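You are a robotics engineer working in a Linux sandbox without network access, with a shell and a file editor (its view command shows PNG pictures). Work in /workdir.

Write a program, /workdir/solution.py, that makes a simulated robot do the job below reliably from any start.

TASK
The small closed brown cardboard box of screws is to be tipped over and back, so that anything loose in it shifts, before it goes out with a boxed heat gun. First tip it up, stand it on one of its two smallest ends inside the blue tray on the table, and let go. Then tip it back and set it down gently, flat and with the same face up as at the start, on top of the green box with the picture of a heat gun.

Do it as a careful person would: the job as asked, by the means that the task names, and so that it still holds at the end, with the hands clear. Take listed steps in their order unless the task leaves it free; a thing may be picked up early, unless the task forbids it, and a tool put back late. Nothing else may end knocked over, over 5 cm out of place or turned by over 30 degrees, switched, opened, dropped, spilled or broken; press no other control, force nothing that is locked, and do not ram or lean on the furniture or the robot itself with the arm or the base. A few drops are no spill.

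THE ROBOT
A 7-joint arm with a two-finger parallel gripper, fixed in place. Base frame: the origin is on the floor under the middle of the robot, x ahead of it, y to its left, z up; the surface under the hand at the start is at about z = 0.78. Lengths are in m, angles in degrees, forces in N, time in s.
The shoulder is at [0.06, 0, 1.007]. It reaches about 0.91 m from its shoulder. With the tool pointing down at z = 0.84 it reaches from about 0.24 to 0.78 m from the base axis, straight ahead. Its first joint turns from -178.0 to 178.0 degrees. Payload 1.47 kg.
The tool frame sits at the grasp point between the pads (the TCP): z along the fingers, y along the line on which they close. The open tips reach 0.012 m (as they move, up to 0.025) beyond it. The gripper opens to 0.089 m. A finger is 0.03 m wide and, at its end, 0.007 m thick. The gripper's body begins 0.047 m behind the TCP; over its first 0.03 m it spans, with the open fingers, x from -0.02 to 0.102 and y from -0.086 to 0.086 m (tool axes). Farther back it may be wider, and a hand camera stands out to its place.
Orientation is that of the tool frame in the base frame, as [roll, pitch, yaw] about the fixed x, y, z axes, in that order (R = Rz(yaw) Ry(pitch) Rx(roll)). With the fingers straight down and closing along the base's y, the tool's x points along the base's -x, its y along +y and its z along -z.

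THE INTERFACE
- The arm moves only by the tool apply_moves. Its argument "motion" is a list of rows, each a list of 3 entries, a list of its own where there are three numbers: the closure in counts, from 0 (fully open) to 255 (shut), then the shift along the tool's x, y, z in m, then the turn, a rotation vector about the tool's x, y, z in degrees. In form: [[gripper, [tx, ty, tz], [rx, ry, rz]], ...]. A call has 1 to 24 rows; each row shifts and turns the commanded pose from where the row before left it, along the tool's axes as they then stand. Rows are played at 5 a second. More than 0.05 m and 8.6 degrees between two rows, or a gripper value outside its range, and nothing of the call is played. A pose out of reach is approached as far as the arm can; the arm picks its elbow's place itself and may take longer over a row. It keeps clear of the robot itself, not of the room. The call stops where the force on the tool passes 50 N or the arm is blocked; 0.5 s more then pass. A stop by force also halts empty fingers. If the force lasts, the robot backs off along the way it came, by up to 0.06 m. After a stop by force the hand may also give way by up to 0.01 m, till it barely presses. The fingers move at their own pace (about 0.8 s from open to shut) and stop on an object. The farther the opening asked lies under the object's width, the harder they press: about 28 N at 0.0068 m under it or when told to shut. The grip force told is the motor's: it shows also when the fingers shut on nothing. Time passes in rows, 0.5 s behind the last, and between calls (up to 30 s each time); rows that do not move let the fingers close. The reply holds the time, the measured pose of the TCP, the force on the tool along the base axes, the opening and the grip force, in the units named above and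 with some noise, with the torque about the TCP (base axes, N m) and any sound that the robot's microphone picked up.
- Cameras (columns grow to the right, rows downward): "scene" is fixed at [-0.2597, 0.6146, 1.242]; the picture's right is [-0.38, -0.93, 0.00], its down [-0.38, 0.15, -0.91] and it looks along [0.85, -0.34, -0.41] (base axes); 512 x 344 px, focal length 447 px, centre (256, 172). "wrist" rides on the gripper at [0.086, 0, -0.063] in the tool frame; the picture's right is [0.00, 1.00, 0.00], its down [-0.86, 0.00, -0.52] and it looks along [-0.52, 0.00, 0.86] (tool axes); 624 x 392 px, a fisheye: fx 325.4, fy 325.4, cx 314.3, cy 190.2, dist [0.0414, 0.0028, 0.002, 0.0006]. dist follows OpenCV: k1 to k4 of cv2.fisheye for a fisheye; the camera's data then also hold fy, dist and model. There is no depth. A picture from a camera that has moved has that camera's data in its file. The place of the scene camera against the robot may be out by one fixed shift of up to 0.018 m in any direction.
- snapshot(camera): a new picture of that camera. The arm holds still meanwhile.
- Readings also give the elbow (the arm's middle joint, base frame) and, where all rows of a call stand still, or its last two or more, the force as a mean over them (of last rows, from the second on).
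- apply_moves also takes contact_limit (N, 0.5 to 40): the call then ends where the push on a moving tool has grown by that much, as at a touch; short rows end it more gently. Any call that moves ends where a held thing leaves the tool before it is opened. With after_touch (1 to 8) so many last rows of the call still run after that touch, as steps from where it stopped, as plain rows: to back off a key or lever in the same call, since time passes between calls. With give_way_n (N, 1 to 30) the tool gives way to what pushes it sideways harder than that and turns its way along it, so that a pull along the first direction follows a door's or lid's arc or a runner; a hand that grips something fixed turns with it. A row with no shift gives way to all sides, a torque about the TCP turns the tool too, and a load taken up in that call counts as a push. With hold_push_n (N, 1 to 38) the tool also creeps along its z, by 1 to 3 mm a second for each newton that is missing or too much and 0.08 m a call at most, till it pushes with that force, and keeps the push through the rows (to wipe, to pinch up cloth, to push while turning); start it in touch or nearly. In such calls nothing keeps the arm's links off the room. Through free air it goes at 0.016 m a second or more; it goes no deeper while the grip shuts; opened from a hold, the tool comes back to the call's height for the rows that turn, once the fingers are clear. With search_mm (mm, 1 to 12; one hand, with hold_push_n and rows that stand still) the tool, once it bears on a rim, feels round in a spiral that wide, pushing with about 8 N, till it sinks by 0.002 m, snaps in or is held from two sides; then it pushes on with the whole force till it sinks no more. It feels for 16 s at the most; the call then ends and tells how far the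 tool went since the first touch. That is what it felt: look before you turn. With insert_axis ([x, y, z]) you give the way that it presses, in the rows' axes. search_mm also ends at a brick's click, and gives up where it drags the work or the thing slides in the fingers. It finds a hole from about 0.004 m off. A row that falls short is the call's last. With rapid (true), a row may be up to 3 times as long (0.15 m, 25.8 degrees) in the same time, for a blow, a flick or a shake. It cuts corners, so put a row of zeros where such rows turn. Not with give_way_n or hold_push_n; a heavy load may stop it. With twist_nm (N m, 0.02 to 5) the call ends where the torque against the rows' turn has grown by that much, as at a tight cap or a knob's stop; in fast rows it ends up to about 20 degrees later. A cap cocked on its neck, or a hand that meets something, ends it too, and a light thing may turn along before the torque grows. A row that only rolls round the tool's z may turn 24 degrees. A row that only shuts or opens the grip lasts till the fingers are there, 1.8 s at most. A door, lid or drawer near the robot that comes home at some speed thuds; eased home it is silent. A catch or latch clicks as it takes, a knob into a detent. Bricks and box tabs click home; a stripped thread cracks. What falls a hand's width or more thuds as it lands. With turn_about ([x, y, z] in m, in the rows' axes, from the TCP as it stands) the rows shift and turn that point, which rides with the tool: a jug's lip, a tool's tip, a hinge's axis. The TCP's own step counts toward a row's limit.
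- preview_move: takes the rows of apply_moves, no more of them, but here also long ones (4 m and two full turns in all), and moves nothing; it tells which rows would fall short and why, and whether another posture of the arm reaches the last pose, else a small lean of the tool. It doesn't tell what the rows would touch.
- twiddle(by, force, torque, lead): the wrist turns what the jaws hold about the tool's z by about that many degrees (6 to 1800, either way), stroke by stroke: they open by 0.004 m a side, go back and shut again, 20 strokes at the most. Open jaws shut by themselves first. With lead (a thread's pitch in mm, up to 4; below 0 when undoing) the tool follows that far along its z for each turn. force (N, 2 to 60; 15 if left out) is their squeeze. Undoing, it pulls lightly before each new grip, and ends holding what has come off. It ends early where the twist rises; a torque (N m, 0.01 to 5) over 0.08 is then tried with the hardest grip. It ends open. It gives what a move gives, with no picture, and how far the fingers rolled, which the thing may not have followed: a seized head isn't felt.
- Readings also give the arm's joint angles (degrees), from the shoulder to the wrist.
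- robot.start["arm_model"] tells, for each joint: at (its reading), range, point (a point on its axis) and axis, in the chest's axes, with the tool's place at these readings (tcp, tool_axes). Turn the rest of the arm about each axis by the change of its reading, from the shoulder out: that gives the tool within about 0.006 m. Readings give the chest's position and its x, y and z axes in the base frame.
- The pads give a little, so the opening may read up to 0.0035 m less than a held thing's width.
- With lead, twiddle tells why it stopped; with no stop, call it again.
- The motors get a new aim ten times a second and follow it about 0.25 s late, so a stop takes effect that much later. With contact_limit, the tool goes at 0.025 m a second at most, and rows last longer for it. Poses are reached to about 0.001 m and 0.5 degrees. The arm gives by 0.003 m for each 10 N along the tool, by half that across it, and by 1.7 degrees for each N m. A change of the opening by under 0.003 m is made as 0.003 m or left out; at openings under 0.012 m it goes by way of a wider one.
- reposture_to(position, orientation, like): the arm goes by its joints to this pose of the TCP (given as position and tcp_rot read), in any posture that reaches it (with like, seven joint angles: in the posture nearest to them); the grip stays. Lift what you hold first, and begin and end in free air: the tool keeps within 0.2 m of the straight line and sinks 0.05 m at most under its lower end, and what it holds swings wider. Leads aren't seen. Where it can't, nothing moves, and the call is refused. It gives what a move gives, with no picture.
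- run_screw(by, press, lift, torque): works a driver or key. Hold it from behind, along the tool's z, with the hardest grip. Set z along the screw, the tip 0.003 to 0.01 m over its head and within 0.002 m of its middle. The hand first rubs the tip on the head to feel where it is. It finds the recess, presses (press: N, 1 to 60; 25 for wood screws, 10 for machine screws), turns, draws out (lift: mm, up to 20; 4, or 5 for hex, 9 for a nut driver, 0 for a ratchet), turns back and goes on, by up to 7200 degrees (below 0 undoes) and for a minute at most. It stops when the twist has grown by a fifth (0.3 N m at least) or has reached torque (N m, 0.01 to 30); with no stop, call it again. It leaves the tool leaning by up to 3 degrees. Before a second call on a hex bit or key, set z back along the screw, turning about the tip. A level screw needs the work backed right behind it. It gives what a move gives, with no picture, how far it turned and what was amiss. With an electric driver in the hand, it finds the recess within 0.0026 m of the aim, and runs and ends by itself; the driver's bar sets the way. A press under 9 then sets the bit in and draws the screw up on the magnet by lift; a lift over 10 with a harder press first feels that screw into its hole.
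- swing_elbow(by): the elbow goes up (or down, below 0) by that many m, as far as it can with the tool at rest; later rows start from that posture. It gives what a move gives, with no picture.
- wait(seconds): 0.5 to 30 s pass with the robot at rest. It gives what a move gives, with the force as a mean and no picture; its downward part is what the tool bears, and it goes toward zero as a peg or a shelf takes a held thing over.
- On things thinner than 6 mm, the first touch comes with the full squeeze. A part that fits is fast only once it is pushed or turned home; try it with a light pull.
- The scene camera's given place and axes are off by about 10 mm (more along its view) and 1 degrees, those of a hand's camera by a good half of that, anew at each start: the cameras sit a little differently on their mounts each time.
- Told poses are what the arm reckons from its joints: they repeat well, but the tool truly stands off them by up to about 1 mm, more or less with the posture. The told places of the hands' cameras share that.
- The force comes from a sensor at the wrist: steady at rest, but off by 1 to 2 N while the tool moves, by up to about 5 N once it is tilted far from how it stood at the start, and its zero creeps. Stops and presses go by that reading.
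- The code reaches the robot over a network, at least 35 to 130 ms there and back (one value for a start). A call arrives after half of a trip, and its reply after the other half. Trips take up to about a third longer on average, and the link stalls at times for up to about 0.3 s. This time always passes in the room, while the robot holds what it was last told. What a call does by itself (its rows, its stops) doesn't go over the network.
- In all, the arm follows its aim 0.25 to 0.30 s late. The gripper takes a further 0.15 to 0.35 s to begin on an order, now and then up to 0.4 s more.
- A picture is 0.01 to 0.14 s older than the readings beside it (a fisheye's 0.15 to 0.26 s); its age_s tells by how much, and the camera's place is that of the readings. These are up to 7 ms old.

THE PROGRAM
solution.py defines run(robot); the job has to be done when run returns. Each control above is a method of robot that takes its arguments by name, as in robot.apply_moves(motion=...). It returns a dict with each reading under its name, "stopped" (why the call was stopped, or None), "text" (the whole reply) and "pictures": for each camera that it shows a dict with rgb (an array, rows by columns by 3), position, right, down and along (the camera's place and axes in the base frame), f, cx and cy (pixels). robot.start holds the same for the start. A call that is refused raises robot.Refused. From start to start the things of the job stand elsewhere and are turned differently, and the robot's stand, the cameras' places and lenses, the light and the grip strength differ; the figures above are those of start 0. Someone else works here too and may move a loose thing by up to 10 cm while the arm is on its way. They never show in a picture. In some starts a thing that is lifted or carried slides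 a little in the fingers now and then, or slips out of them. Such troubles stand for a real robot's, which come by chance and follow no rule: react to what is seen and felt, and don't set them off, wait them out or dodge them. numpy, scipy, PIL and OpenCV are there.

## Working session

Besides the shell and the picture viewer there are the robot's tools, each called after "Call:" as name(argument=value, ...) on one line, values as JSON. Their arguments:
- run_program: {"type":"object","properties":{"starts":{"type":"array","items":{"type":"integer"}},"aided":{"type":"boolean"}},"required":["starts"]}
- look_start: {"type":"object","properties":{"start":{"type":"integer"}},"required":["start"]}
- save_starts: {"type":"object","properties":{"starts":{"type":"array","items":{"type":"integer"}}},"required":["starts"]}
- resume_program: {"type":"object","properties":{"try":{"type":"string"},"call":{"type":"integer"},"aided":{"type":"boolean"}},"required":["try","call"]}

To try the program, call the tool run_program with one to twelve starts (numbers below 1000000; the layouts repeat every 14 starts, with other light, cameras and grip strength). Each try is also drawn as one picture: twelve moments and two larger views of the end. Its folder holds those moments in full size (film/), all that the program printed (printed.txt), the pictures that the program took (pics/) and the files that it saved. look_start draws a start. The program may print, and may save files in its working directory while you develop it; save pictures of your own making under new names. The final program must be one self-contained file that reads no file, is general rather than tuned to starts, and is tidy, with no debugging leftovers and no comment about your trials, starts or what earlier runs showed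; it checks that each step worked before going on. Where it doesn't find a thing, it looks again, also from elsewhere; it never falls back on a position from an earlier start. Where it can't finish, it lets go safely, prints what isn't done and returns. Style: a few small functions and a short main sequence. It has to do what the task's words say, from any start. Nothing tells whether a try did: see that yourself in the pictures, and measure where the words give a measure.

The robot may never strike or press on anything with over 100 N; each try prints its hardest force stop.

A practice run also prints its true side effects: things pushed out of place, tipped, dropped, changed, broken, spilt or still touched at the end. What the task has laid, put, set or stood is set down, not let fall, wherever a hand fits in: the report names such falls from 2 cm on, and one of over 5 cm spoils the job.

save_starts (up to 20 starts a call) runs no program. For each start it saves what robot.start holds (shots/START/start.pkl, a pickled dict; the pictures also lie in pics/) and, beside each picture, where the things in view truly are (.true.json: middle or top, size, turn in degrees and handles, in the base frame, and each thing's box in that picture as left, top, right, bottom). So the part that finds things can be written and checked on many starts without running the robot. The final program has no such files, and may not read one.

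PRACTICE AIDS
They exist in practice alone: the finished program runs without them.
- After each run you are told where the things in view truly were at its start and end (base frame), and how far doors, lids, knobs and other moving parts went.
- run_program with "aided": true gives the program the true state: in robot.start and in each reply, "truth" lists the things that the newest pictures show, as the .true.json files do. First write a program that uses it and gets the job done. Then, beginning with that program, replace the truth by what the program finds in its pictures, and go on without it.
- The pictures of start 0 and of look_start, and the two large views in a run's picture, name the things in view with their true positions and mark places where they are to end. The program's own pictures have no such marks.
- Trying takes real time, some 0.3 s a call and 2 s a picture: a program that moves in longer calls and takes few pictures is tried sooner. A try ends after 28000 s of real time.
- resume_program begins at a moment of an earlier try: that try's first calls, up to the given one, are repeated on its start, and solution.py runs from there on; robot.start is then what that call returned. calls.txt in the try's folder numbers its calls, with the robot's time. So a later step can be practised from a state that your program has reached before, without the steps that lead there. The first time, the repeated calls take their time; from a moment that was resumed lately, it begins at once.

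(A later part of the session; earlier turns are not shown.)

```bash
cd /workdir; cat dev/c_move.py
```

```text
# ---------------------------------------------------------------- moving

class Arm:
    """The robot's readings, its motions, and a model of its joints."""

    def __init__(self, robot):
        self.robot = robot
        self.model = {key: np.array(value) for key, value in robot.start["arm_model"].items()}
        self.chest = np.array(robot.start["chest position"])
        self.w = self.behind = np.zeros(5)  # the hand's pose, and that shortly before a stop
        self.closure = 0
        self.read(robot.start)

    def read(self, reply):
        _, pitch, yaw = reply["tcp_rot"]
        self.w = np.r_[reply["position"], self.w[3] + wrap(yaw - self.w[3]), -pitch]
        self.T = pose(reply["position"])
        self.T[:3, :3] = Rotation.from_euler("xyz", reply["tcp_rot"], degrees=True).as_matrix()
        self.q, self.gap = np.array(reply["joint angles"]), reply["finger_gap"]
        return reply["stopped"]

    def follow(self, steps, **limits):
        """Go through the hand poses; tells whether the last was reached without a stop."""
        steps = [*steps, steps[-1], steps[-1]]
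        for part in np.array_split(steps, -(-len(steps) // 24)):
            frames, way = [self.T, *tool(part)], np.array([self.w, *part])
            rows = [[self.closure, d[:3, 3].tolist(),
                     Rotation.from_matrix(d[:3, :3]).as_rotvec(degrees=True).tolist()]
                    for d in inv(frames[:-1]) @ frames[1:]]
            stopped = self.read(self.robot.apply_moves(motion=rows, **limits))
            miss = norm((way - self.w) / (0.008, 0.008, 0.008, 1.5, 1.5), axis=1)
            self.behind = way[max(0, np.argmin(miss) - 2)]
            if stopped or miss[-1] > 1:
                return False
        return True

    def grip(self, width):
        closure = int(round(255 * max(0, 1 - width / OPEN)))
        if closure != self.closure:
            self.read(self.robot.apply_moves(motion=[[closure, [0, 0, 0], [0, 0, 0]]] * 6))
        self.closure = closure

    def reposture(self, w):
        """Go to w by the joints, ending with the elbow up and the wrist untwisted."""
        plain = np.array([azimuth(w), 0, 0, 110, 0, 70 - w[4], azimuth(w) - w[3]])
        like = self.joints(plain, [w] * 8)[0][-1]
        reply = self.robot.reposture_to(position=w[:3].tolist(), like=like.tolist(),
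                                        orientation=[180.0, -w[4], wrap(w[3])])
        self.w = w
        self.read(reply)

    def forward(self, q):
        """The tool's place and axes, and a point and the axis of each joint."""
        m = self.model
        turns = Rotation.from_rotvec(m["axis"] * (q - m["at"])[:, None], degrees=True).as_matrix()
        R, shift, points, axes = np.eye(3), self.chest, [], []
        for point, axis, turn in zip(m["point"], m["axis"], turns):
            points.append(R @ point + shift)
            axes.append(R @ axis)
            R = R @ turn
            shift = points[-1] - R @ point
        return R @ m["tcp"] + shift, R @ m["tool_axes"].T, np.array(points), np.array(axes)

    def joints(self, q, steps):
        """The joint angles and joint places along the steps, and whether all are easy to reach."""
        angles, places, easy = [], [], True
        for T in tool(steps):
            for _ in range(3):
                p, R, points, axes = self.forward(q)
                miss = np.r_[T[:3, 3] - p, 0.3 * Rotation.from_matrix(T[:3, :3] @ R.T).as_rotvec()]
                J = np.hstack([np.cross(axes, p - points), 0.3 * axes])
                q = q + np.degrees(J @ np.linalg.solve(J.T @ J + 1e-4 * np.eye(6), miss))
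            low, high = self.model["range"].T
            easy &= (norm(miss) < 0.002 and np.all((q > low + 8) & (q < high - 8))
                     and q[3] > 38 and q[5] > 8)  # neither elbow nor wrist is stretched straight
            angles.append(q)
            places.append(points)
        return angles, np.array(places), easy


# ---------------------------------------------------------------- planning

def hand_balls(gap):
    """The fingers (first twelve), knuckles, body and camera as balls (x, y, z, radius)."""
    y = gap / 2
    fingers = [(x, s * (y + 0.004), z, 0.005)
               for s, x, z in product((-1, 1), (-0.011, 0.011), (0.012, -0.004, -0.02))]
    sides = [(0, s * side, z, r) for s in (-1, 1) for side, z, r in (
        (y + 0.008, -0.032, 0.014), (y + 0.022, -0.048, 0.011), (y + 0.031, -0.064, 0.011),
        (0.062, -0.08, 0.012), (0.028, -0.073, 0.028), (0.018, -0.105, 0.038))]
    return np.array(fingers + sides + [
        (0, 0, -0.072, 0.027), (0.088, 0, -0.068, 0.021), (0.06, 0, -0.095, 0.012),
        (-0.042, 0, -0.105, 0.028), (0, 0, -0.14, 0.045), (0, 0, -0.18, 0.045),
        (0, 0, -0.22, 0.05), (0, 0, -0.26, 0.05)])


def clearance(cell, poses, hold=None, ground=0.0, gap=OPEN):
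    """The free space round the hand and round its load at each pose.

    Fingers and load may come close to the given ground: only what stands on it counts."""
    frames, balls = tool(poses), hand_balls(gap)
    hand = carry(frames, balls[:, :3])
    hand[:, :12, 2] = np.maximum(hand[:, :12, 2], ground + 0.03)
    free = [(cell.distance(hand) - balls[:, 3]).min(1)]
    if hold is not None:
        load = carry(frames @ hold, CUBE * SIZE)
        load[..., 2] = np.maximum(load[..., 2], ground + 0.03)
        free.append(cell.distance(load).min(1))
    return np.transpose(free)


def ease(cell, poses, *how):
    """A score for free space and an untwisted, unstrained arm; -inf where the hand does not fit."""
    free = clearance(cell, poses, *how).min(1)
    twist, tilt = poses[:, 3] - azimuth(poses), poses[:, 4]
    wrist = poses[:, :3] - 0.247 * tool(poses)[:, :3, 2] - (*SHOULDER, 1.007)
    stretch = norm(wrist, axis=1)
    forearm = np.degrees(np.arctan2(norm(wrist[:, :2], axis=1), 0.3 - wrist[:, 2])) - 13
    outwards, sideways, _ = tilt * ahead(twist)
    bend = np.hypot(np.maximum(0, forearm - outwards), sideways)
    return (np.where(free < 0.004, -np.inf, np.minimum(free, 0.025))
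            - 3e-5 * abs(twist) - 5e-4 * np.maximum(0, 25 - bend)
            - 0.1 * np.maximum(0, np.maximum(stretch - 0.58, 0.33 - stretch)))


def ranked(scores):
    return [i for i in np.argsort(-scores) if np.isfinite(scores[i])]


def check_way(cell, q, corners, margin, *how):
    """The way as (corners, joints at its end), if the arm can go it with the margin kept.

    Where the way's ends have less room than the margin, that much will do."""
    free = clearance(cell, np.array([corners[0], *between(corners, 0.012, 4)]), *how)
    if np.any(free < np.minimum(margin, np.minimum(free[0], np.maximum(free[-1], 0.004)) - 0.003)):
        return None
    angles, places, easy = cell.arm.joints(q, between(corners))
    if easy and cell.distance(np.linspace(places[:, 3], places[:, 5], 6)).min() > 0.065:
        return Way(np.array(corners), angles[-1])
    return None


def first(ways):
    return next(filter(None, ways), None)


def route(cell, start, q, goal, hold=None, heights=(0, CARRY_HEIGHT, 1.01, 1.07)):
    """The lowest free way between two hand poses, or None."""
    rises = dict.fromkeys((max(0, z * a - start[2]), max(0, z * b - goal[2]))
                          for z in heights for a, b in ((1, 1), (1, 0), (0, 1)))
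    return first(check_way(cell, q, [start, raised(start, a), raised(goal, b), goal], 0.015, hold)
                 for a, b in rises)


def hover(cell, w):
    """The pose over w at which the fingers are clear of the box and of the tray's rim."""
    return raised(w, max(0.07, TRAY_RIM + 0.04 - w[2]) if place_at(cell, w[:3]) is IN_TRAY else 0.07)


def reach(cell, w, gap):
    """The empty hand's way to over w, with the joints that it then has down at w, or None."""
    way = route(cell, cell.arm.w, cell.arm.q, hover(cell, w))
    down = way and check_way(cell, way.q, [hover(cell, w), w], 0, None, place_at(cell, w[:3]).height, gap)
    return down and Way(way.corners, down.q)


def carried(poses, grasp, tilt=None):
    """The poses taken up to the grasp's carrying height, at its carrying tilt or another."""
    poses = np.array(poses)
    poses[..., 2] = np.maximum(grasp.goal.carry_height, poses[..., 2] + LIFT)
    poses[..., 4] = grasp.carry_tilt if tilt is None else tilt
    return poses


def lifts(w, grasp):
    """Ways from a resting pose up to carrying height and tilt; first those that tip lowest."""
    low = raised(w, LIFT)
    for tilt in np.linspace(grasp.carry_tilt, w[4], 7 if abs(grasp.carry_tilt - w[4]) > 20 else 1):
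        yield np.array([low, [*low[:4], tilt], carried(w, grasp, tilt), carried(w, grasp)])


def plan_lift(cell, w, q, hold, grasp):
    ground = place_at(cell, w[:3]).height
    return first(check_way(cell, q, corners, 0.008, hold, ground, grasp.width)
                 for corners in lifts(w, grasp))


def grasps(up, goal):
    """The ways to hold a box that has `up` upwards, so that it can be set down as the goal asks."""
    found = []
    for front, tilt in product(np.vstack([np.eye(3), -np.eye(3)]), np.arange(-60, 61, 7.5)):
        width = extent(np.cross(front, up))
        for new_tilt, new_up in ((tilt, up), (tilt - 90, -front), (tilt + 90, front)):
            if 0 < width < OPEN and abs(new_tilt) <= 60 and tuple(new_up) in goal.ups:
                spot = np.zeros(3)
                for axis, lean in {tuple(up): tilt, tuple(new_up): new_tilt}.items():
                    half, lean = extent(axis) / 2, np.radians(lean)
                    fingertips = 0.018 * np.cos(lean) + 0.015 * abs(np.sin(lean)) + 0.005
                    spot += np.array(axis) * max(half - 0.022, fingertips - half)
                carry_tilt = tilt if extent(up) <= extent(new_up) else new_tilt
                cost = 1e-4 * abs(tilt + new_tilt - 15) + 0.002 * (carry_tilt < 0)
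                found.append(Grasp(front, spot, tilt, width, goal, carry_tilt, new_up, cost))
    return found


def opening(grasp):
    return min(OPEN, grasp.width + 0.02)


def grasp_poses(boxes, grasp):
    p = carry(boxes, grasp.spot)[:, 0]
    twist = wrap(bearing(boxes[:, :3, :3] @ grasp.front) - azimuth(p))
    return np.c_[p, azimuth(p) + twist, np.full(len(p), grasp.tilt)]


def stop_ease(cell, poses, grasp, hold=None):
    """The ease of poses at which the box is taken or set down, and of carrying it over them."""
    ground = place_at(cell, poses[:, :3].mean(0)).height
    return (ease(cell, poses, hold, ground, opening(grasp)) - grasp.cost
            + 0.5 * ease(cell, carried(poses, grasp), None, ground, grasp.width))


def ease_of_taking(cell, boxes, goal):
    """How well a box at each of these poses could be taken for the goal."""
    return np.max([stop_ease(cell, grasp_poses(boxes, grasp), grasp)
                   for grasp in grasps(upward(boxes[0]), goal)], 0)


def set_down_poses(hold, up, spots, heading):
    """The hand poses that rest the held box with `up` upwards on each spot."""
    x, _, z = hold[:3, :3] @ up
    poses = np.zeros((len(spots), 5))
    poses[:, 3:] = heading, np.degrees(np.arctan2(x, -z))
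    poses[:, :3] = spots + extent(up) / 2 * UP - (tool(poses) @ hold)[:, :3, 3]
    return poses


def placings(cell, hold, grasp):
    """Hand poses that set the box down at the grasp's goal, one for each heading, best first."""
    spots, costs = grasp.goal.spots(cell)
    found = []
    for twist in np.arange(-165, 166, 15) if len(spots) else []:
        poses = set_down_poses(hold, grasp.up, spots, azimuth(spots.mean(0)) + twist)
        scores = stop_ease(cell, poses, grasp, hold) - costs
        good = ranked(scores)[:40]
        if good and grasp.goal.then:
            next_time = ease_of_taking(cell, tool(poses[good]) @ hold, grasp.goal.then)
            scores[good] += np.maximum(next_time, -0.05) if grasp.goal is IN_TRAY else next_time
        found += [(scores[good[i]], poses[good[i]]) for i in ranked(scores[good])[:1]]
    return [w for _, w in sorted(found, key=lambda f: -f[0])]


def plan_set_down(cell, start, q, hold, grasp):
    """(the way to over the grasp's goal, the way down from there), or None."""
    for heights, w in product(([0], [1.01, 1.07]), placings(cell, hold, grasp)[:10]):
        over = route(cell, start, q, carried(w, grasp), hold, heights)
        down = over and first(check_way(cell, over.q, corners[::-1], 0.008, hold, grasp.goal.height,
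                                        grasp.width) for corners in lifts(w, grasp))
        if down:
            return over, down
    return None


def plan_transfer(cell, goal):
    """(a grasp with which the box can be set down at the goal, the way to over it), or None."""
    choices = grasps(upward(cell.box), goal)
    poses = [grasp_poses(cell.box[None], grasp) for grasp in choices]
    for i in ranked(np.hstack([stop_ease(cell, w, grasp) for w, grasp in zip(poses, choices)]))[:6]:
        w, grasp = poses[i][0], choices[i]
        hold = inv(tool(w)) @ cell.box
        way = reach(cell, w, opening(grasp))
        lift = way and plan_lift(cell, w, way.q, hold, grasp)
        plan = lift and plan_set_down(cell, lift.corners[-1], lift.q, hold, grasp)
        if plan:
            in_vain = alike(tool(raised(plan[1].corners[-1], -LIFT)) @ hold, cell.box, 0.025, 20)
            return None if in_vain and goal not in (IN_TRAY, ON_CARTON) else (grasp, way)
    return None


def plan_press(cell, shift):
    """(the way to over the box, the poses of fingertips that draw it along), or None."""
    top = cell.box[:3, 3] + extent(upward(cell.box)) / 2 * UP
    ways = np.array([[[*(top + (lead + part) * shift), azimuth(top) + twist, tilt] for part in (0, 1)]
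                     for lead, twist, tilt in product((0, 0.018 / norm(shift)), range(-165, 166, 15),
                                                      range(-30, 46, 15))])
    ways[..., :3] -= 0.024 * tool(ways)[..., :3, 2]
    scores = ease(cell, np.vstack(ways), None, top[2], DRAG_GAP).reshape(-1, 2).min(1)
    for i in ranked(scores - 1e-4 * abs(ways[:, 0, 4]))[:4]:
        way = reach(cell, ways[i, 0], DRAG_GAP)
        if way and check_way(cell, way.q, ways[i], 0.006, None, top[2], DRAG_GAP):
            return way, ways[i]
    return None


def plan_drag(cell, goal):
    """How to draw the box straight to where it can be taken for the goal, or None."""
    shifts = np.array([far * ahead(a) for far, a in product((0.02, 0.04, 0.06, 0.08), range(0, 360, 20))])
    boxes = np.array([slid(cell.box, x, y, 0) for x, y, _ in shifts])
    spots, _ = goal.spots(cell)
    astray = cKDTree(spots[:, :2]).query(boxes[:, :2, 3])[0]
    scores = ease_of_taking(cell, boxes, goal) - 0.1 * norm(shifts, axis=1)
    return first(plan_press(cell, shifts[i]) for i in ranked(np.where(astray < 0.02, scores, -np.inf))[:8])


def tray_spots(cell):
    local = np.array(list(product(np.arange(-0.075, 0.076, 0.015), np.arange(-0.05, 0.051, 0.01),
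                                  [TRAY_FLOOR - cell.tray[2, 3]])))
    return carry(cell.tray, local), 0.03 * norm(local[:, :2], axis=1)


def carton_spots(cell):
    local = np.array(list(product((-0.02, 0, 0.02), (-0.015, 0, 0.015), [0.04])))
    return carry(cell.carton, local), 0.1 * norm(local[:, :2], axis=1)


def bench_spots(cell):
    room = cv2.distanceTransform(np.uint8(cell.bare), cv2.DIST_L2, 5)[::2, ::2] * 0.01
    grid = cell.grid[::2, ::2]
    costs = 0.04 * norm(grid[..., :2] - cell.box[:2, 3], axis=2) + 0.1 * np.maximum(0, 0.12 - room)
    good = np.argsort(costs[room > 0.06])[:150]
    return grid[room > 0.06][good], costs[room > 0.06][good]


Way = namedtuple("Way", "corners q")
# `front` (to the heading), `spot` (the TCP) and `up` (at the goal) are in the box's frame.
Grasp = namedtuple("Grasp", "front spot tilt width goal carry_tilt up cost")
# `ups` are the box's axes that may point up there; `then` is where it is to go afterwards.
Place = namedtuple("Place", "height spots ups then carry_height", defaults=((), None, CARRY_HEIGHT))
ON_CARTON = Place(CARTON_TOP, carton_spots, ((0, 0, 1),))
IN_TRAY = Place(TRAY_FLOOR, tray_spots, ((0, 1, 0), (0, -1, 0)), ON_CARTON)
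ON_BENCH = Place(TABLE, bench_spots)


def place_at(cell, p):
    if within(cell.tray, p, (0.15, 0.1)):
        return IN_TRAY
    return ON_CARTON if within(cell.carton, p, (0.135, 0.11)) else ON_BENCH


def next_places(cell, goal):
    """Where the box should go next; else, to take it better from there, close by or the bench."""
    up = upward(cell.box)
    target = goal if grasps(up, goal) else IN_TRAY
    close_by = place_at(cell, cell.box[:3, 3])._replace(ups=(tuple(up),), then=target, carry_height=0)
    return target, close_by, ON_BENCH._replace(ups=close_by.ups, then=target)
```

```bash
cd /workdir; cat dev/d_job.py
```

```text
# ---------------------------------------------------------------- the workplace

class Cell:
    """The arm, its hand camera, and what is known of the things round it."""

    def __init__(self, robot):
        self.robot, self.arm = robot, Arm(robot)
        self.mount, self.white, self.views = np.eye(4), None, []
        self.tray = self.carton = self.box = self.bench = self.clutter = None
        self.grasp = self.hold = None  # while the box is held: how, and its pose in the tool's frame
        self.fell = self.tumbled = self.doubted = False
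        self.grid = level_grid(SHOULDER, TABLE, 1.0, 0.01)
        self.seen, self.bare = np.zeros((2, *self.grid.shape[:2]), bool)

    def distance(self, points):
        """From each point to the nearest thing that the arm must keep off."""
        solids = [(TRAY_SOLID, self.tray), (CARTON.shape, self.carton)]
        if self.bench:  # shelves and posts rise beyond the bench's far edge
            frame, width = self.bench
            solids.append(([((width / 2 + 1, 0, 2), (2, 6, 2))], frame))
        nearest = points[..., 2] - TABLE
        for shape, T in solids:
            for middle, size in shape if T is not None else []:
                over = abs(carry(inv(T), points) - middle) - np.array(size) / 2
                far = norm(np.maximum(over, 0), axis=-1) + np.minimum(over.max(-1), 0)
                nearest = np.minimum(nearest, far)
        if self.clutter is not None:
            nearest = np.minimum(nearest, self.clutter.query(points, distance_upper_bound=0.09)[0])
        return nearest

    def view(self):
        view = View(self.robot.snapshot(camera="wrist")["pictures"]["wrist"], self.mount, self.white)
        fingers = [((0, s * (self.arm.gap / 2 + 0.032), -0.02), (0.036, 0.07, 0.075)) for s in (-1, 1)]
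        view.clear &= view.beside(fingers, self.arm.T)
        if self.tray is not None:
            on_tray = cv2.erode(np.uint8(~view.beside(TRAY_SOLID, self.tray, 1)), np.ones((21, 21)))
            view.on_tray = (on_tray > 0) & view.beside(fingers, self.arm.T, 2)
        return view

    def holds_box(self):
        return self.grasp is not None and self.arm.gap > self.grasp.width - 0.006

    def try_to_go(self, corners, shift=0.03, turn=7.0, **limits):
        arrived = self.arm.follow(between([self.arm.w, *corners], shift, turn), **limits)
        if self.grasp and not self.holds_box():
            raise Trouble("the screw box slipped out of the fingers")
        return arrived

    def go(self, corners, *steps, **limits):
        if not self.try_to_go(corners, *steps, **limits):
            raise Trouble("the arm was stopped on its way")

    def stand_by(self, towards):
        """Raise the empty hand, draw it in, and untwist the arm facing that way."""
        w = self.arm.w
        self.try_to_go([raised(w, max(0, 1.0 - w[2])),
                        np.r_[SHOULDER + 0.38 * ahead(azimuth(w))[:2], 1.12, w[3], 0]])
        with suppress(self.robot.Refused):
            self.arm.reposture(np.r_[SHOULDER + 0.38 * ahead(towards)[:2], 1.12, towards + 30, 10])

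    def look_down(self, p, twist=0.0):
        """A view from high over p, or None if the hand cannot get there."""
        heading = azimuth(p) + twist
        w = np.r_[p[:2] - 0.08 * ahead(heading)[:2], LOOK_HEIGHT, heading, 31]
        way = route(self, self.arm.w, self.arm.q, w, None, (1.01, 1.07))
        if not way:
            return None
        self.go(way.corners)
        return self.view()

    def map_bench(self, view):
        """Add the bare bench that the view shows, and find the bench's edges anew."""
        unhidden = view.beside(TRAY.shape, self.tray)
        if self.carton is not None:
            unhidden &= view.beside(CARTON.shape, self.carton)
        seen = ((view.sample(unhidden, self.grid) > 0.9)
                & (norm(self.grid[..., :2] - view.camera[:2, 3], axis=2) < 0.5)
                & (norm(self.grid[..., :2] - SHOULDER, axis=2) > 0.3))
        self.seen |= seen
        self.bare |= seen & (view.sample(view.mask("grey"), self.grid) > 0.9)
        self.bench = bench_frame(self.grid[self.seen], self.bare[self.seen] - 0.2)
        self.views.append(view)

    def map_clutter(self, view):
        """Note the dark tools that lie on the bench, and that it is bare under the box."""
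        dark = view.mask("black") & view.clear
        for kind, T in ((TRAY, self.tray), (CARTON, self.carton), (BOX, self.box)):
            dark &= view.beside(kind.shape, T, 10)
        rays = view.rays[::3, ::3][dark[::3, ::3] > 0]
        frame, width = self.bench
        rays = rays[abs(carry(inv(frame), view.on_level(rays, TABLE))[:, 0]) < width / 2 - 0.03]
        self.clutter = cKDTree(np.vstack([view.on_level(rays, TABLE + h) for h in (0.02, 0.05, 0.07)]))
        self.bare |= view.sample(~view.beside(BOX.shape, self.box, 12), self.grid) > 0.5

    def on_bench(self, T):
        frame, width = self.bench
        return within(frame, T[:3, 3], (width / 2 + 0.06, 2)) and norm(T[:2, 3] - SHOULDER) < 0.9

    def box_rests(self, view, ray):
        """The ways in which the box may rest where that ray meets it."""
        rests = []
        for turn, height in zip(((0, 90, 0), (90, 0, 0), (0, 0, 0)), SIZE):
            for place in (ON_CARTON, IN_TRAY, ON_BENCH):
                T = pose(view.on_level(ray, place.height + height / 2), turn)
                if place_at(self, T[:3, 3]) is place and self.on_bench(T):
                    rests.append(T)
        return [T for T in rests if self.box is not None or upward(T)[2]]


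def tray_rests(view, ray):
    p = view.on_level(ray, TABLE + 0.06)
    return [pose(p)] if 0.25 < norm(p[:2] - SHOULDER) < 0.85 else []


def search(cell, kind, detector, hints):
    """(pose, view) of a thing seen from right above; looks at the hints, then along the bench."""
    def along_bench():
        for far in (0.3, -0.3, 0, 0.55, -0.55):
            frame, _ = cell.bench
            yield carry(frame, (0, carry(inv(frame), cell.tray[:3, 3])[0, 1] + far, TABLE))[0]

    for p in chain(hints, along_bench()):
        for _ in range(3):
            view = cell.look_down(p)
            if view is None:
                break
            cell.map_bench(view)
            score, T = detector(view)
            if score < HINTED or not cell.on_bench(T):
                break
            off, p = norm(T[:2, 3] - p[:2]), T[:3, 3]
            if score > SURE and off < 0.07:
                return T, view
            if off < 0.02:
                break
    raise Trouble(f"the {kind.name} was not found")


def hints_from(cell, detector):
    """Where the views taken so far best show the thing."""
    score, T = best(f for f in map(detector, cell.views) if f[0] > HINTED and cell.on_bench(f[1]))
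    return [T[:3, 3]] if score else []


def survey_tray(cell):
    """Find the tray, and on it how the hand camera sits."""
    arm, scene = cell.arm, View(cell.robot.start["pictures"]["scene"])
    _, seen = detect(scene, TRAY, tray_rests)
    towards = azimuth(arm.w if seen is None else seen[:3, 3])
    hints = [(*SHOULDER, TABLE) + 0.5 * ahead(towards + a) for a in (0, 30, -30)]
    if seen is not None:
        hints.insert(0, seen[:3, 3])
    cell.stand_by(towards)
    for p in hints:
        for _ in range(3):
            views = [cell.look_down(p, 55)]
            _, tray = detect(views[0], TRAY, tray_rests) if views[0] else (0, None)
            if tray is None:
                break
            p = tray[:3, 3]
            views += filter(None, [cell.look_down(p, -55) or cell.look_down(p)])
            cell.white = bench_colour(np.vstack([view.rgb for view in views]))
            for view in views:
                view.white = cell.white
            mount, tray = calibrate(views, tray)
            for view in views:
                view.camera = view.told @ mount
            if min(proof(view, TRAY, view.mask("blue"), tray) for view in views) > 0.75:
                cell.mount, cell.tray = mount, tray
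                for view in views:
                    cell.map_bench(view)
                return
    raise Trouble("the blue tray was not found")


def find_tray(cell):
    cell.tray, _ = search(cell, TRAY, lambda view: detect(view, TRAY, tray_rests), [cell.tray[:3, 3]])


def find_carton(cell):
    hints = hints_from(cell, detect_carton) if cell.carton is None else [cell.carton[:3, 3]]
    cell.carton, _ = search(cell, CARTON, detect_carton, hints)


def find_box(cell):
    """Look for the box from above, and note what lies round it."""
    def detector(view):
        return detect(view, BOX, cell.box_rests)

    last = cell.box
    box, view = search(cell, BOX, detector, hints_from(cell, detector) if last is None else [last[:3, 3]])
    if last is not None:
        rolled = cell.fell or extent(upward(box)) != extent(upward(last))
        box = name_faces(box, last, rolled)
        cell.fell, cell.tumbled = False, cell.tumbled or rolled
    cell.box = box
    cell.map_clutter(view)


def name_faces(box, last, rolled):
    """Top and bottom look alike: name the faces by how far the box has rolled from `last`."""
    roll = np.cross(UP, box[:3, 3] - last[:3, 3])
    roll *= min(90 / 0.06, 150 / (norm(roll) + 1e-6))
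    likely = (pose(turn=roll * rolled) @ last)[:3, :3]
    return max((box @ pose(turn=turn) for turn in ((0, 0, 0), *(180 * np.eye(3)))),
               key=lambda T: np.sum(T[:3, :3] * likely) + 2 * T[2, :3] @ likely[2])


def track(view, kind, old):
    """The thing's pose refined by the view, or None if it is no longer about there."""
    score, new, _ = fit(view, kind, patches(view, kind, old, 10), old, (0.004, 0.004, 2, 0.001))
    return new if score > SURE and alike(old, new, 0.015, 10) else None


def box_stays(cell):
    view = cell.view()
    eye, box = carry(inv(cell.tray), [view.camera[:3, 3], cell.box[:3, 3]])
    for middle, size in TRAY_SOLID:
        if np.prod((np.array([eye, box]) - middle)[:, np.argmin(size)]) < 0:  # a wall between them
            view.clear &= view.beside([(middle, size)], cell.tray)
    seen = track(view, BOX, cell.box)
    if seen is not None:
        cell.box = seen
    return seen is not None


def goal_stays(cell, goal, view):
    """Whether the view shows the tray or the heat gun box still in its place."""
    if goal is IN_TRAY:
        return track(view, TRAY, cell.tray) is not None
    return goal is not ON_CARTON or lid_agreement(view, cell.carton) > 0.65


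def has_slid(cell, view):
    """Measure whether the held box has slid down in the fingers, and blank it in the view."""
    old = cell.arm.T @ cell.hold
    score, new, rise = fit(view, BOX, patches(view, BOX, old, 30), old, (0.003, 0.003, 0.1, 0.008))
    new[2, 3] += rise
    view.clear &= view.beside(BOX.shape, old, 12) & view.beside(BOX.shape, new, 12)
    if score < SURE or rise > -0.012:
        return False
    cell.hold = inv(cell.arm.T) @ new
    return True


# ---------------------------------------------------------------- handling

def aim(cell, grasp):
    """The grasp pose after a fresh look at the box."""
    if not box_stays(cell):
        raise Trouble("the screw box is not where it was")
    w = grasp_poses(cell.box[None], grasp)[0]
    w[3] = cell.arm.w[3] + wrap(w[3] - cell.arm.w[3])
    return w


def pick(cell, grasp, way):
    """Take the box, tip it flat if it stands, and lift it to carrying height."""
    arm = cell.arm
    arm.grip(opening(grasp))
    cell.go(way.corners)
    w = aim(cell, grasp)
    cell.go([hover(cell, w)])
    cell.go([w], contact_limit=6)
    if place_at(cell, w[:3]) is not IN_TRAY:  # deep in the tray it is too dark for a last look
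        cell.go([aim(cell, grasp)], contact_limit=6)
    arm.grip(grasp.width - SQUEEZE)
    hold = inv(arm.T) @ cell.box
    lift = abs(arm.gap - grasp.width) < 0.005 and plan_lift(cell, arm.w, arm.q, hold, grasp)
    if not lift:
        arm.grip(opening(grasp))
        raise Trouble("the fingers got no hold by which to lift the screw box")
    cell.grasp, cell.hold = grasp, hold
    cell.go(lift.corners, 0.02, 5)


def set_down(cell):
    """Carry the box to its goal, lower and tip it, feel for the ground, and let go."""
    arm = cell.arm
    for _ in range(3):
        plan = plan_set_down(cell, arm.w, arm.q, cell.hold, cell.grasp)
        if not plan:
            raise Trouble("there is no free way to set the screw box down")
        over, down = plan
        cell.go(over.corners)
        view = cell.view()
        if not has_slid(cell, view):
            break
    if not cell.doubted and not goal_stays(cell, cell.grasp.goal, view):
        cell.doubted = True
        raise Trouble("the place for the screw box is not where it was")
    cell.go(down.corners, 0.01, 5, contact_limit=8)
    rest = raised(down.corners[-1], -LIFT)
    if cell.try_to_go([raised(rest, -0.015)], 0.0015, contact_limit=2.5):
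        raise Trouble("the screw box met no ground")
    release(cell)


def release(cell):
    """Open the fingers from a hold, and raise them clear of the box."""
    arm = cell.arm
    if cell.grasp:
        cell.fell = not cell.holds_box()
        cell.box = (tool(arm.behind) if cell.fell else arm.T) @ cell.hold
        arm.grip(opening(cell.grasp))
        cell.grasp = cell.hold = None
    if arm.w[2] < CARRY_HEIGHT - 0.01:
        cell.try_to_go([hover(cell, arm.w)], 0.015)


def settle(cell, goal):
    """Give the box a moment, then see how it rests."""
    up = upward(cell.box)
    turn = Rotation.align_vectors([UP], [cell.box[:3, :3] @ up])[0].as_matrix()
    cell.box[:3, :3], cell.box[2, 3] = turn @ cell.box[:3, :3], goal.height + extent(up) / 2
    cell.arm.read(cell.robot.wait(seconds=1.5))
    if not box_stays(cell):
        find_box(cell)


def drag(cell, way, poses):
    """Draw the box along with the fingertips pressed lightly on it."""
    cell.arm.grip(DRAG_GAP)
    cell.go(way.corners)
    if not box_stays(cell):
        raise Trouble("the screw box is not where it was")
    cell.go([raised(poses[0], 0.016)], contact_limit=5)
    if cell.try_to_go([raised(poses[0], -0.01)], 0.0015, contact_limit=3):
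        raise Trouble("the fingertips did not meet the screw box")
    hold = inv(cell.arm.T) @ cell.box
    cell.try_to_go([cell.arm.w + poses[1] - poses[0]], 0.008, hold_push_n=4)
    cell.box = cell.arm.T @ hold
    release(cell)
    cell.arm.grip(OPEN)
    find_box(cell)


def let_go(cell):
    """Free the hand; a box that it holds is set down close by, on the bench, or right there."""
    arm, grasp = cell.arm, cell.grasp
    for place in (place_at(cell, arm.w[:3]), ON_BENCH) if grasp else ():
        if cell.holds_box():
            cell.grasp = grasp._replace(goal=place._replace(then=None),
                                        up=upward(tool(carried(arm.w, grasp)) @ cell.hold))
            with suppress(Trouble):
                set_down(cell)
    if cell.holds_box():
        arm.follow(between([arm.w, raised(arm.w, TABLE - arm.w[2])], 0.003), contact_limit=3)
    release(cell)


def advance(cell, goal):
    """One step towards the goal; tells whether the box was set down there."""
    places = next_places(cell, goal)
    for place in places:
        plan = plan_transfer(cell, place)
        if plan:
            pick(cell, *plan)
            set_down(cell)
            settle(cell, place)
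            return place is goal
    plan = plan_drag(cell, places[1])
    if not plan:
        raise Trouble("there is no free way to take the screw box")
    drag(cell, *plan)
    return False


def bring(cell, goal):
    """Work until the box has been set down at the goal and is seen to rest there as asked."""
    for _ in range(25):
        try:
            if (advance(cell, goal) and place_at(cell, cell.box[:3, 3]) is goal
                    and tuple(upward(cell.box)) in goal.ups):
                return
        except Trouble as trouble:
            print(f"Looking again: {trouble}.")
            let_go(cell)
            cell.stand_by(azimuth(cell.tray[:3, 3]))
            find_tray(cell)
            find_carton(cell)
            find_box(cell)
    raise Trouble("too many tries went wrong")


def run(robot):
    cell = Cell(robot)
    left = ["standing the screw box in the tray", "laying it on the heat gun box"]
    try:
        survey_tray(cell)
        find_carton(cell)
        find_box(cell)
        bring(cell, IN_TRAY)
        left.pop(0)
        bring(cell, ON_CARTON)
        cell.try_to_go([raised(cell.arm.w, 0.06)])
        print("Done: the screw box stood on end in the tray and now lies on the heat gun box.")
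        if cell.tumbled:
            print("It fell on the way, so which face is up was judged from how it rolled.")
    except (Trouble, robot.Refused) as trouble:
        let_go(cell)
        print(f"Not done: {' and '.join(left)}; {trouble}.")
```

```bash
cd /workdir/dev; cat debug.py; cat slid_data.py; cat slid_test.py; cat rec.py; cat replay.py; ls runs ../runs 2>/dev/null | tail -40
```

```text
# ======== development logging only
import pickle as _pickle, time as _time, traceback as _tb
_LOG, _OUT = [], []
def _say(*a):
    _OUT.append(' '.join(str(x) for x in a))
np.set_printoptions(suppress=True, precision=4, linewidth=200)
class _Spy:
    def __init__(s, r): s.r = r; s.start = r.start; s.Refused = r.Refused; _LOG.append(('start', {}, r.start)); s.truth = None
    def __getattr__(s, n):
        def call(**k):
            try: r = getattr(s.r, n)(**k)
            except s.Refused as e: _say('   REFUSED', n, e); raise
            _LOG.append((n, k, r))
            if 'position' in r:
                s.T = pose(r['position']); s.T[:3, :3] = Rotation.from_euler('xyz', r['tcp_rot'], degrees=True).as_matrix()
                extra = [l for l in r['text'].split('\n') if l.split(':')[0] not in ('time_s','position','tcp_rot','contact_force','ft_torque','finger_gap','finger_force','joint angles','elbow','chest position','chest axes','mean force',"joints allow a turn about the tool's z of")]
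                _say(f'   #{len(_LOG)-1}', n[:5], len(k.get('motion', [])), k.get('contact_limit', ''), r['time_s'], r['position'], r['tcp_rot'], np.round(r['joint angles']).astype(int).tolist(), 'F', r['contact_force'], r['finger_gap'], r['finger_force'], (r['stopped'] or '')[:70], extra or '')
            else: _say(f'   #{len(_LOG)-1}', n)
            for t in r.get('truth', []):
                if t['name'] == 'small screw box' and (n == 'snapshot' or t['centre'] != s.truth):
                    s.truth = t['centre']; _say('      truth', t['centre'], t.get('yaw'), t.get('tilt'), 'in tool', carry(inv(s.T), t['centre'])[0].round(3))
            return r
        return call
def _brief(x):
    if isinstance(x, np.ndarray) and x.shape == (4, 4): return f'T({x[:3,3]} rv{Rotation.from_matrix(x[:3,:3]).as_euler("xyz",degrees=True).round(1)})'
    if isinstance(x, Grasp): return f'G(front{x.front} tilt {x.tilt} carry {x.carry_tilt} up{x.up} w{x.width})'
    if isinstance(x, Way): return 'way'
    if isinstance(x, Place): return x.spots.__name__ + '/%.2f' % x.carry_height
    if isinstance(x, Kind): return x.name
    if isinstance(x, np.ndarray) and x.size > 16: return f'arr{x.shape}'
    if isinstance(x, (View, Cell)) or callable(x): return '.'
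    if type(x) in (tuple, list): return '(' + ', '.join(_brief(y) for y in x) + ')'
    if isinstance(x, float): return '%.3f' % x
    return str(x)
def _wrap(name, after=None):
    f = globals()[name]
    def g(*a, **k):
        t = _time.process_time()
        try: r = f(*a, **k)
        except Trouble as e: _say(name, 'TROUBLE', e); raise
        _say(name, _brief([x for x in a if isinstance(x, (Kind, Place))]), '->', _brief(r), after(*a) if after else '', '%.1fs' % (_time.process_time() - t)); return r
    globals()[name] = g
import warnings as _w; _w.filterwarnings('ignore', 'Gimbal')
for _n in ('search', 'calibrate', 'plan_transfer', 'detect_carton', 'lid_agreement', 'plan_drag', 'let_go'): _wrap(_n)
_wrap('has_slid', lambda c, v: _brief(c.hold))
_wrap('track', lambda v, k, T: 'proof %.2f' % fit(v, k, patches(v, k, T, 10), T, (0.004, 0.004, 2, 0.001))[0])
_wrap('name_faces', lambda b, l, f: 'last %s fell %s' % (_brief(l), f))
_print = print
def print(*a): _say('PRINT', *a); _print(*a)
_run = run
def run(robot):
    try: _run(_Spy(robot))
    finally:
        open('trace.txt', 'w').write('\n'.join(_OUT) + '\n'); _pickle.dump(_LOG, open('log.pkl', 'wb'))
from rec import *
D=[]
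for run,L,R in runs('012','013','014'):
    for name,a,b in R:
        if name=='has_slid':
            i=a['i']; t=truth_at(L,i)
            if t is None: continue
            D.append((run,i,a,b,t,[L[0],*[None]*(i-1),L[i]]))
            old=a['T']@a['hold']; ot=np.degrees(np.arccos(abs(old[2,2]))); tt=min(t['tilt'],180-t['tilt'])
            e=carry(inv(a['T']),t['centre'])[0]
            print(run,i,'tilt %+.0f'%a['w'][4],'true-old',(1000*(e-a['hold'][:3,3])).round(),'tilt old %.0f true %d'%(ot,tt),'' if np.allclose(a['hold'],b['hold']) else ('SLID est-old %s pitch %+.0f'%((1000*(b['hold']-a['hold'])[:3,3]).round(),wrap(pitch(b['hold'])-pitch(a['hold'])))))
pickle.dump(D,open('/tmp/slid.pkl','wb'))
from rec import *
D=pickle.load(open('/tmp/slid.pkl','rb')); E={}
for run,i,a,b,t,L in D:
    c=cell_of(L,a,i); v=c.view(); hand=a['T']; 
    true=np.array(t['centre']); old=hand@a['hold']; row=[]
    if np.degrees(np.arccos(abs(old[2,2])))>2.5: continue
    m=patches(v,BOX,old,30)
    for name,lee,mv in (('xyz',(0.005,0.0005,0.005),lambda T,x,y,z:hand@pose((x,y,z))@inv(hand)@T),
                        ('down',(0.005,0.0005,0.0005),lambda T,d,x,y:pose((x,y,-d))@T),
                        ('down2',(0.005,0.001,0.001,0.3),lambda T,d,x,y,yaw:slid(T,x,y,yaw,-d))):
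        s,new=fit(v,BOX,m,old,lee,mv); e=norm(new[:3,3]-true); E.setdefault(name,[]).append((e,s,norm(new[:3,3]-old[:3,3]),norm(true-old[:3,3])))
        row.append('%s s%.2f d%s e%2.0f'%(name,s,(1000*(new-old)[:3,3]).round().astype(int),1000*e))
    if norm(true-old[:3,3])>0.005 or max(x[-1][0] for x in E.values())>0.007 or min(x[-1][1] for x in E.values())<0.5: print(run,i,'t%+.0f'%a['w'][4],'true',(1000*(true-old[:3,3])).round().astype(int),t['tilt'],'|',' | '.join(row))
for k,x in E.items(): x=np.array(x); print(k,'err pct',np.percentile(x[:,0],[50,90,100])*1000,'score',np.percentile(x[:,1],[0,10,50]))
import sys,glob,pickle,warnings; warnings.filterwarnings('ignore')
sys.path.insert(0,'/workdir/dev')
import core
from core import *
np.set_printoptions(suppress=True, precision=3, linewidth=200)
def runs(*pats):
    for pat in pats:
        for d in sorted(glob.glob(f'/workdir/runs/{pat}*')):
            yield d.split('/')[-1],pickle.load(open(d+'/log.pkl','rb')),pickle.load(open(d+'/rec.pkl','rb'))
def cell_of(L,s,i):
    class Rb:
        start=L[0][2]
        def snapshot(r,camera): return L[i][2]
    c=Cell(Rb())
    for k in ('mount','white','tray','carton','box','bench','hold'): setattr(c,k,s[k])
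    for k in ('T','gap','w','q'): setattr(c.arm,k,s[k])
    return c
def truth_at(L,i,name='small screw box'):
    return next((t for t in L[i][2].get('truth',[]) if t['name']==name),None)
def pitch(hold): return np.degrees(np.arctan2(*(hold[:3,:3]@UP)[[0,2]]))
"""Replays logged runs with their own solution.py and records the state at each vision call."""
import sys,glob,pickle,os,numpy as np,warnings; warnings.filterwarnings('ignore')
for pat in sys.argv[1:]:
  for d in sorted(glob.glob(f'/workdir/runs/{pat}*')):
    if os.path.exists(d+'/rec.pkl'): continue
    L=pickle.load(open(d+'/log.pkl','rb')); src=open(d+'/solution.py').read().split('# ======== development')[0]
    G={'__name__':'sol','print':lambda *a:None}; exec(src,G); rec=[]; S={}
    class Rb:
        start=L[0][2]; i=0
        class Refused(Exception): pass
        def __getattr__(s,n):
            def call(**k):
                s.i+=1; assert L[s.i][0]==n,(d,s.i,n); return L[s.i][2]
            return call
    rb=Rb()
    def state(c): return dict(i=rb.i,mount=c.mount,white=c.white,tray=c.tray,carton=c.carton,box=None if c.box is None else c.box.copy(),bench=c.bench,hold=None if c.hold is None else c.hold.copy(),T=c.arm.T.copy(),gap=c.arm.gap,w=c.arm.w.copy(),q=c.arm.q.copy())
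    def hook(name):
        f=G[name]
        def g(c,*a):
            s=state(c)
            try: return f(c,*a)
            finally: rec.append((name,s,state(c)))
        G[name]=g
    for n in ('has_slid','box_stays','find_box','release'): hook(n)
    try: G['run'](rb)
    except Exception as e: print(d,'replay broke',repr(e))
    pickle.dump(rec,open(d+'/rec.pkl','wb')); print(d.split('/')[-1],len(rec),end='; ',flush=True)
013_start12
013_start26
013_start4
013_start7
014_start60
014_start61
014_start62
014_start63
014_start64
014_start65
014_start66
014_start67
014_start68
014_start69
014_start70
014_start71
015_start66
015_start72
015_start73
015_start74
015_start75
015_start76
015_start77
015_start78
015_start79
015_start80
015_start81
015_start82
016_start73
016_start76
016_start83
016_start84
016_start85
016_start86
016_start87
016_start88
016_start89
016_start90
016_start91
016_start92
```

```bash
cd /workdir/dev; cat sum.py; cat sheet3.py; cat tr.sh; cat build.sh; cat ed.py
```

```text
import sys,glob,re
for pat in sys.argv[1:]:
  for d in sorted(glob.glob(f'/workdir/runs/{pat}*')):
    L=open(d+'/trace.txt').read().split('\n'); ev=[]; last=None
    for i,l in enumerate(L):
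        m=re.match(r'\s+truth \[(.*?)\] (\S+) (\S+)',l)
        if m: last=(eval(m[1]),m[2],m[3])
        nxt=next((re.match(r'\s+truth \[(.*?)\] (\S+) (\S+)',x) for x in L[i:] if x.startswith('      truth')),None) if l.startswith('PRINT Look') else None
        if l.startswith('PRINT Look'):
            w=l[21:]; t='slip' if 'slipped' in w else 'moved' if 'screw box is not where' in w else 'stopped' if 'stopped' in w else w
            ev.append(t+(f'[z{eval(nxt[1])[2]} t{nxt[3]}]' if nxt else ''))
        if ' wait ' in l and last: ev.append(f'rest[z{last[0][2]} t{last[2]}]')
        if l.startswith('plan_drag') and 'way' in l: ev.append('drag')
        if l.startswith('has_slid') and 'True' in l: ev.append('slid')
        if l.startswith('PRINT Not'): ev.append(l)
    print(d.split('/')[-1],' '.join(ev),'END',last)
from hold_test import *
def tray_of(run):
    s=[l for l in open(f'/workdir/runs/{run}/trace.txt') if l.startswith('calibrate')][-1]
    n=[float(x) for x in re.findall(r'-?\d+\.\d*',s)]; return pose(n[6:9],n[11]*UP)
def full_view(run,L,i,white):
    import core
    class Rb:
        start=L[0][2]
        def snapshot(s,camera): return L[i][2]
    c=Cell(Rb()); c.arm.read(last_state(L,i)); c.mount=mount_of(run); c.white=white; c.tray=tray_of(run)
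    return c,c.view()
if __name__=='__main__':
    ims=[]; colour='brown'; gain=1
    for a in sys.argv[1:]:
        if a[0]=='x': gain=float(a[1:]); continue
        if ':' not in a: colour=a; continue
        run,ids=a.split(':'); L=load(run); snaps,white=views(L)
        for i in map(int,ids.split(',')):
            i=min(s for s in snaps if s>=i)
            c,v=full_view(run,L,i,white); im=np.uint8(np.clip(L[i][2]['pictures']['wrist']['rgb']*float(gain),0,255))
            if colour!='none': im[border(v.mask(colour))]=(255,0,255); im[border(np.uint8(v.clear))]=(0,255,0)
            cv2.putText(im,f'{run}:{i}',(5,20),0,0.7,(255,255,0),2); ims.append(im)
    cols=2 if len(ims)<=6 else 3
    while len(ims)%cols: ims.append(ims[0]*0)
    S=np.vstack([np.hstack(ims[i:i+cols]) for i in range(0,len(ims),cols)])
    if cols>2: S=cv2.resize(S,None,fx=.75,fy=.75,interpolation=cv2.INTER_AREA)
    cv2.imwrite('/workdir/dev/v.png',S[...,::-1])
#!/bin/sh
# compact trace: RUN [width] 
grep -v -e '^bench_frame' -e '^detect_carton' -e 'snapshot$' /workdir/runs/$1/trace.txt | uniq | sed -e 's/np.float64//g; s/array//g; s/  */ /g; s/\[ /[/g; s/, /,/g; s/stopped in row \([0-9]*\): the force on the tool changed.*/TOUCH \1/; s/ F \[[^]]*\]//; s/ apply//; s/\[[-0-9]*\(,[-0-9]*\)\{6\}\]//; s/(screw box)//' | cut -c1-${2:-150}
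cd /workdir; cat dev/a_head.py dev/b_see.py dev/c_move.py dev/d_job.py > dev/core.py
if [ "$1" = final ]; then cp dev/core.py solution.py; else cat dev/core.py dev/debug.py > solution.py; fi
python3 -c "import solution" && wc -l dev/core.py; rm -rf __pycache__
def sub(f,a,b):
    f='/workdir/dev/'+f; s=open(f).read(); assert s.count(a)==1,(f,a,s.count(a)); open(f,'w').write(s.replace(a,b))
def cut(f,a,b,new):
    f='/workdir/dev/'+f; s=open(f).read(); i=s.index(a); j=s.index(b,i) if b else len(s); open(f,'w').write(s[:i]+new+s[j:])
```

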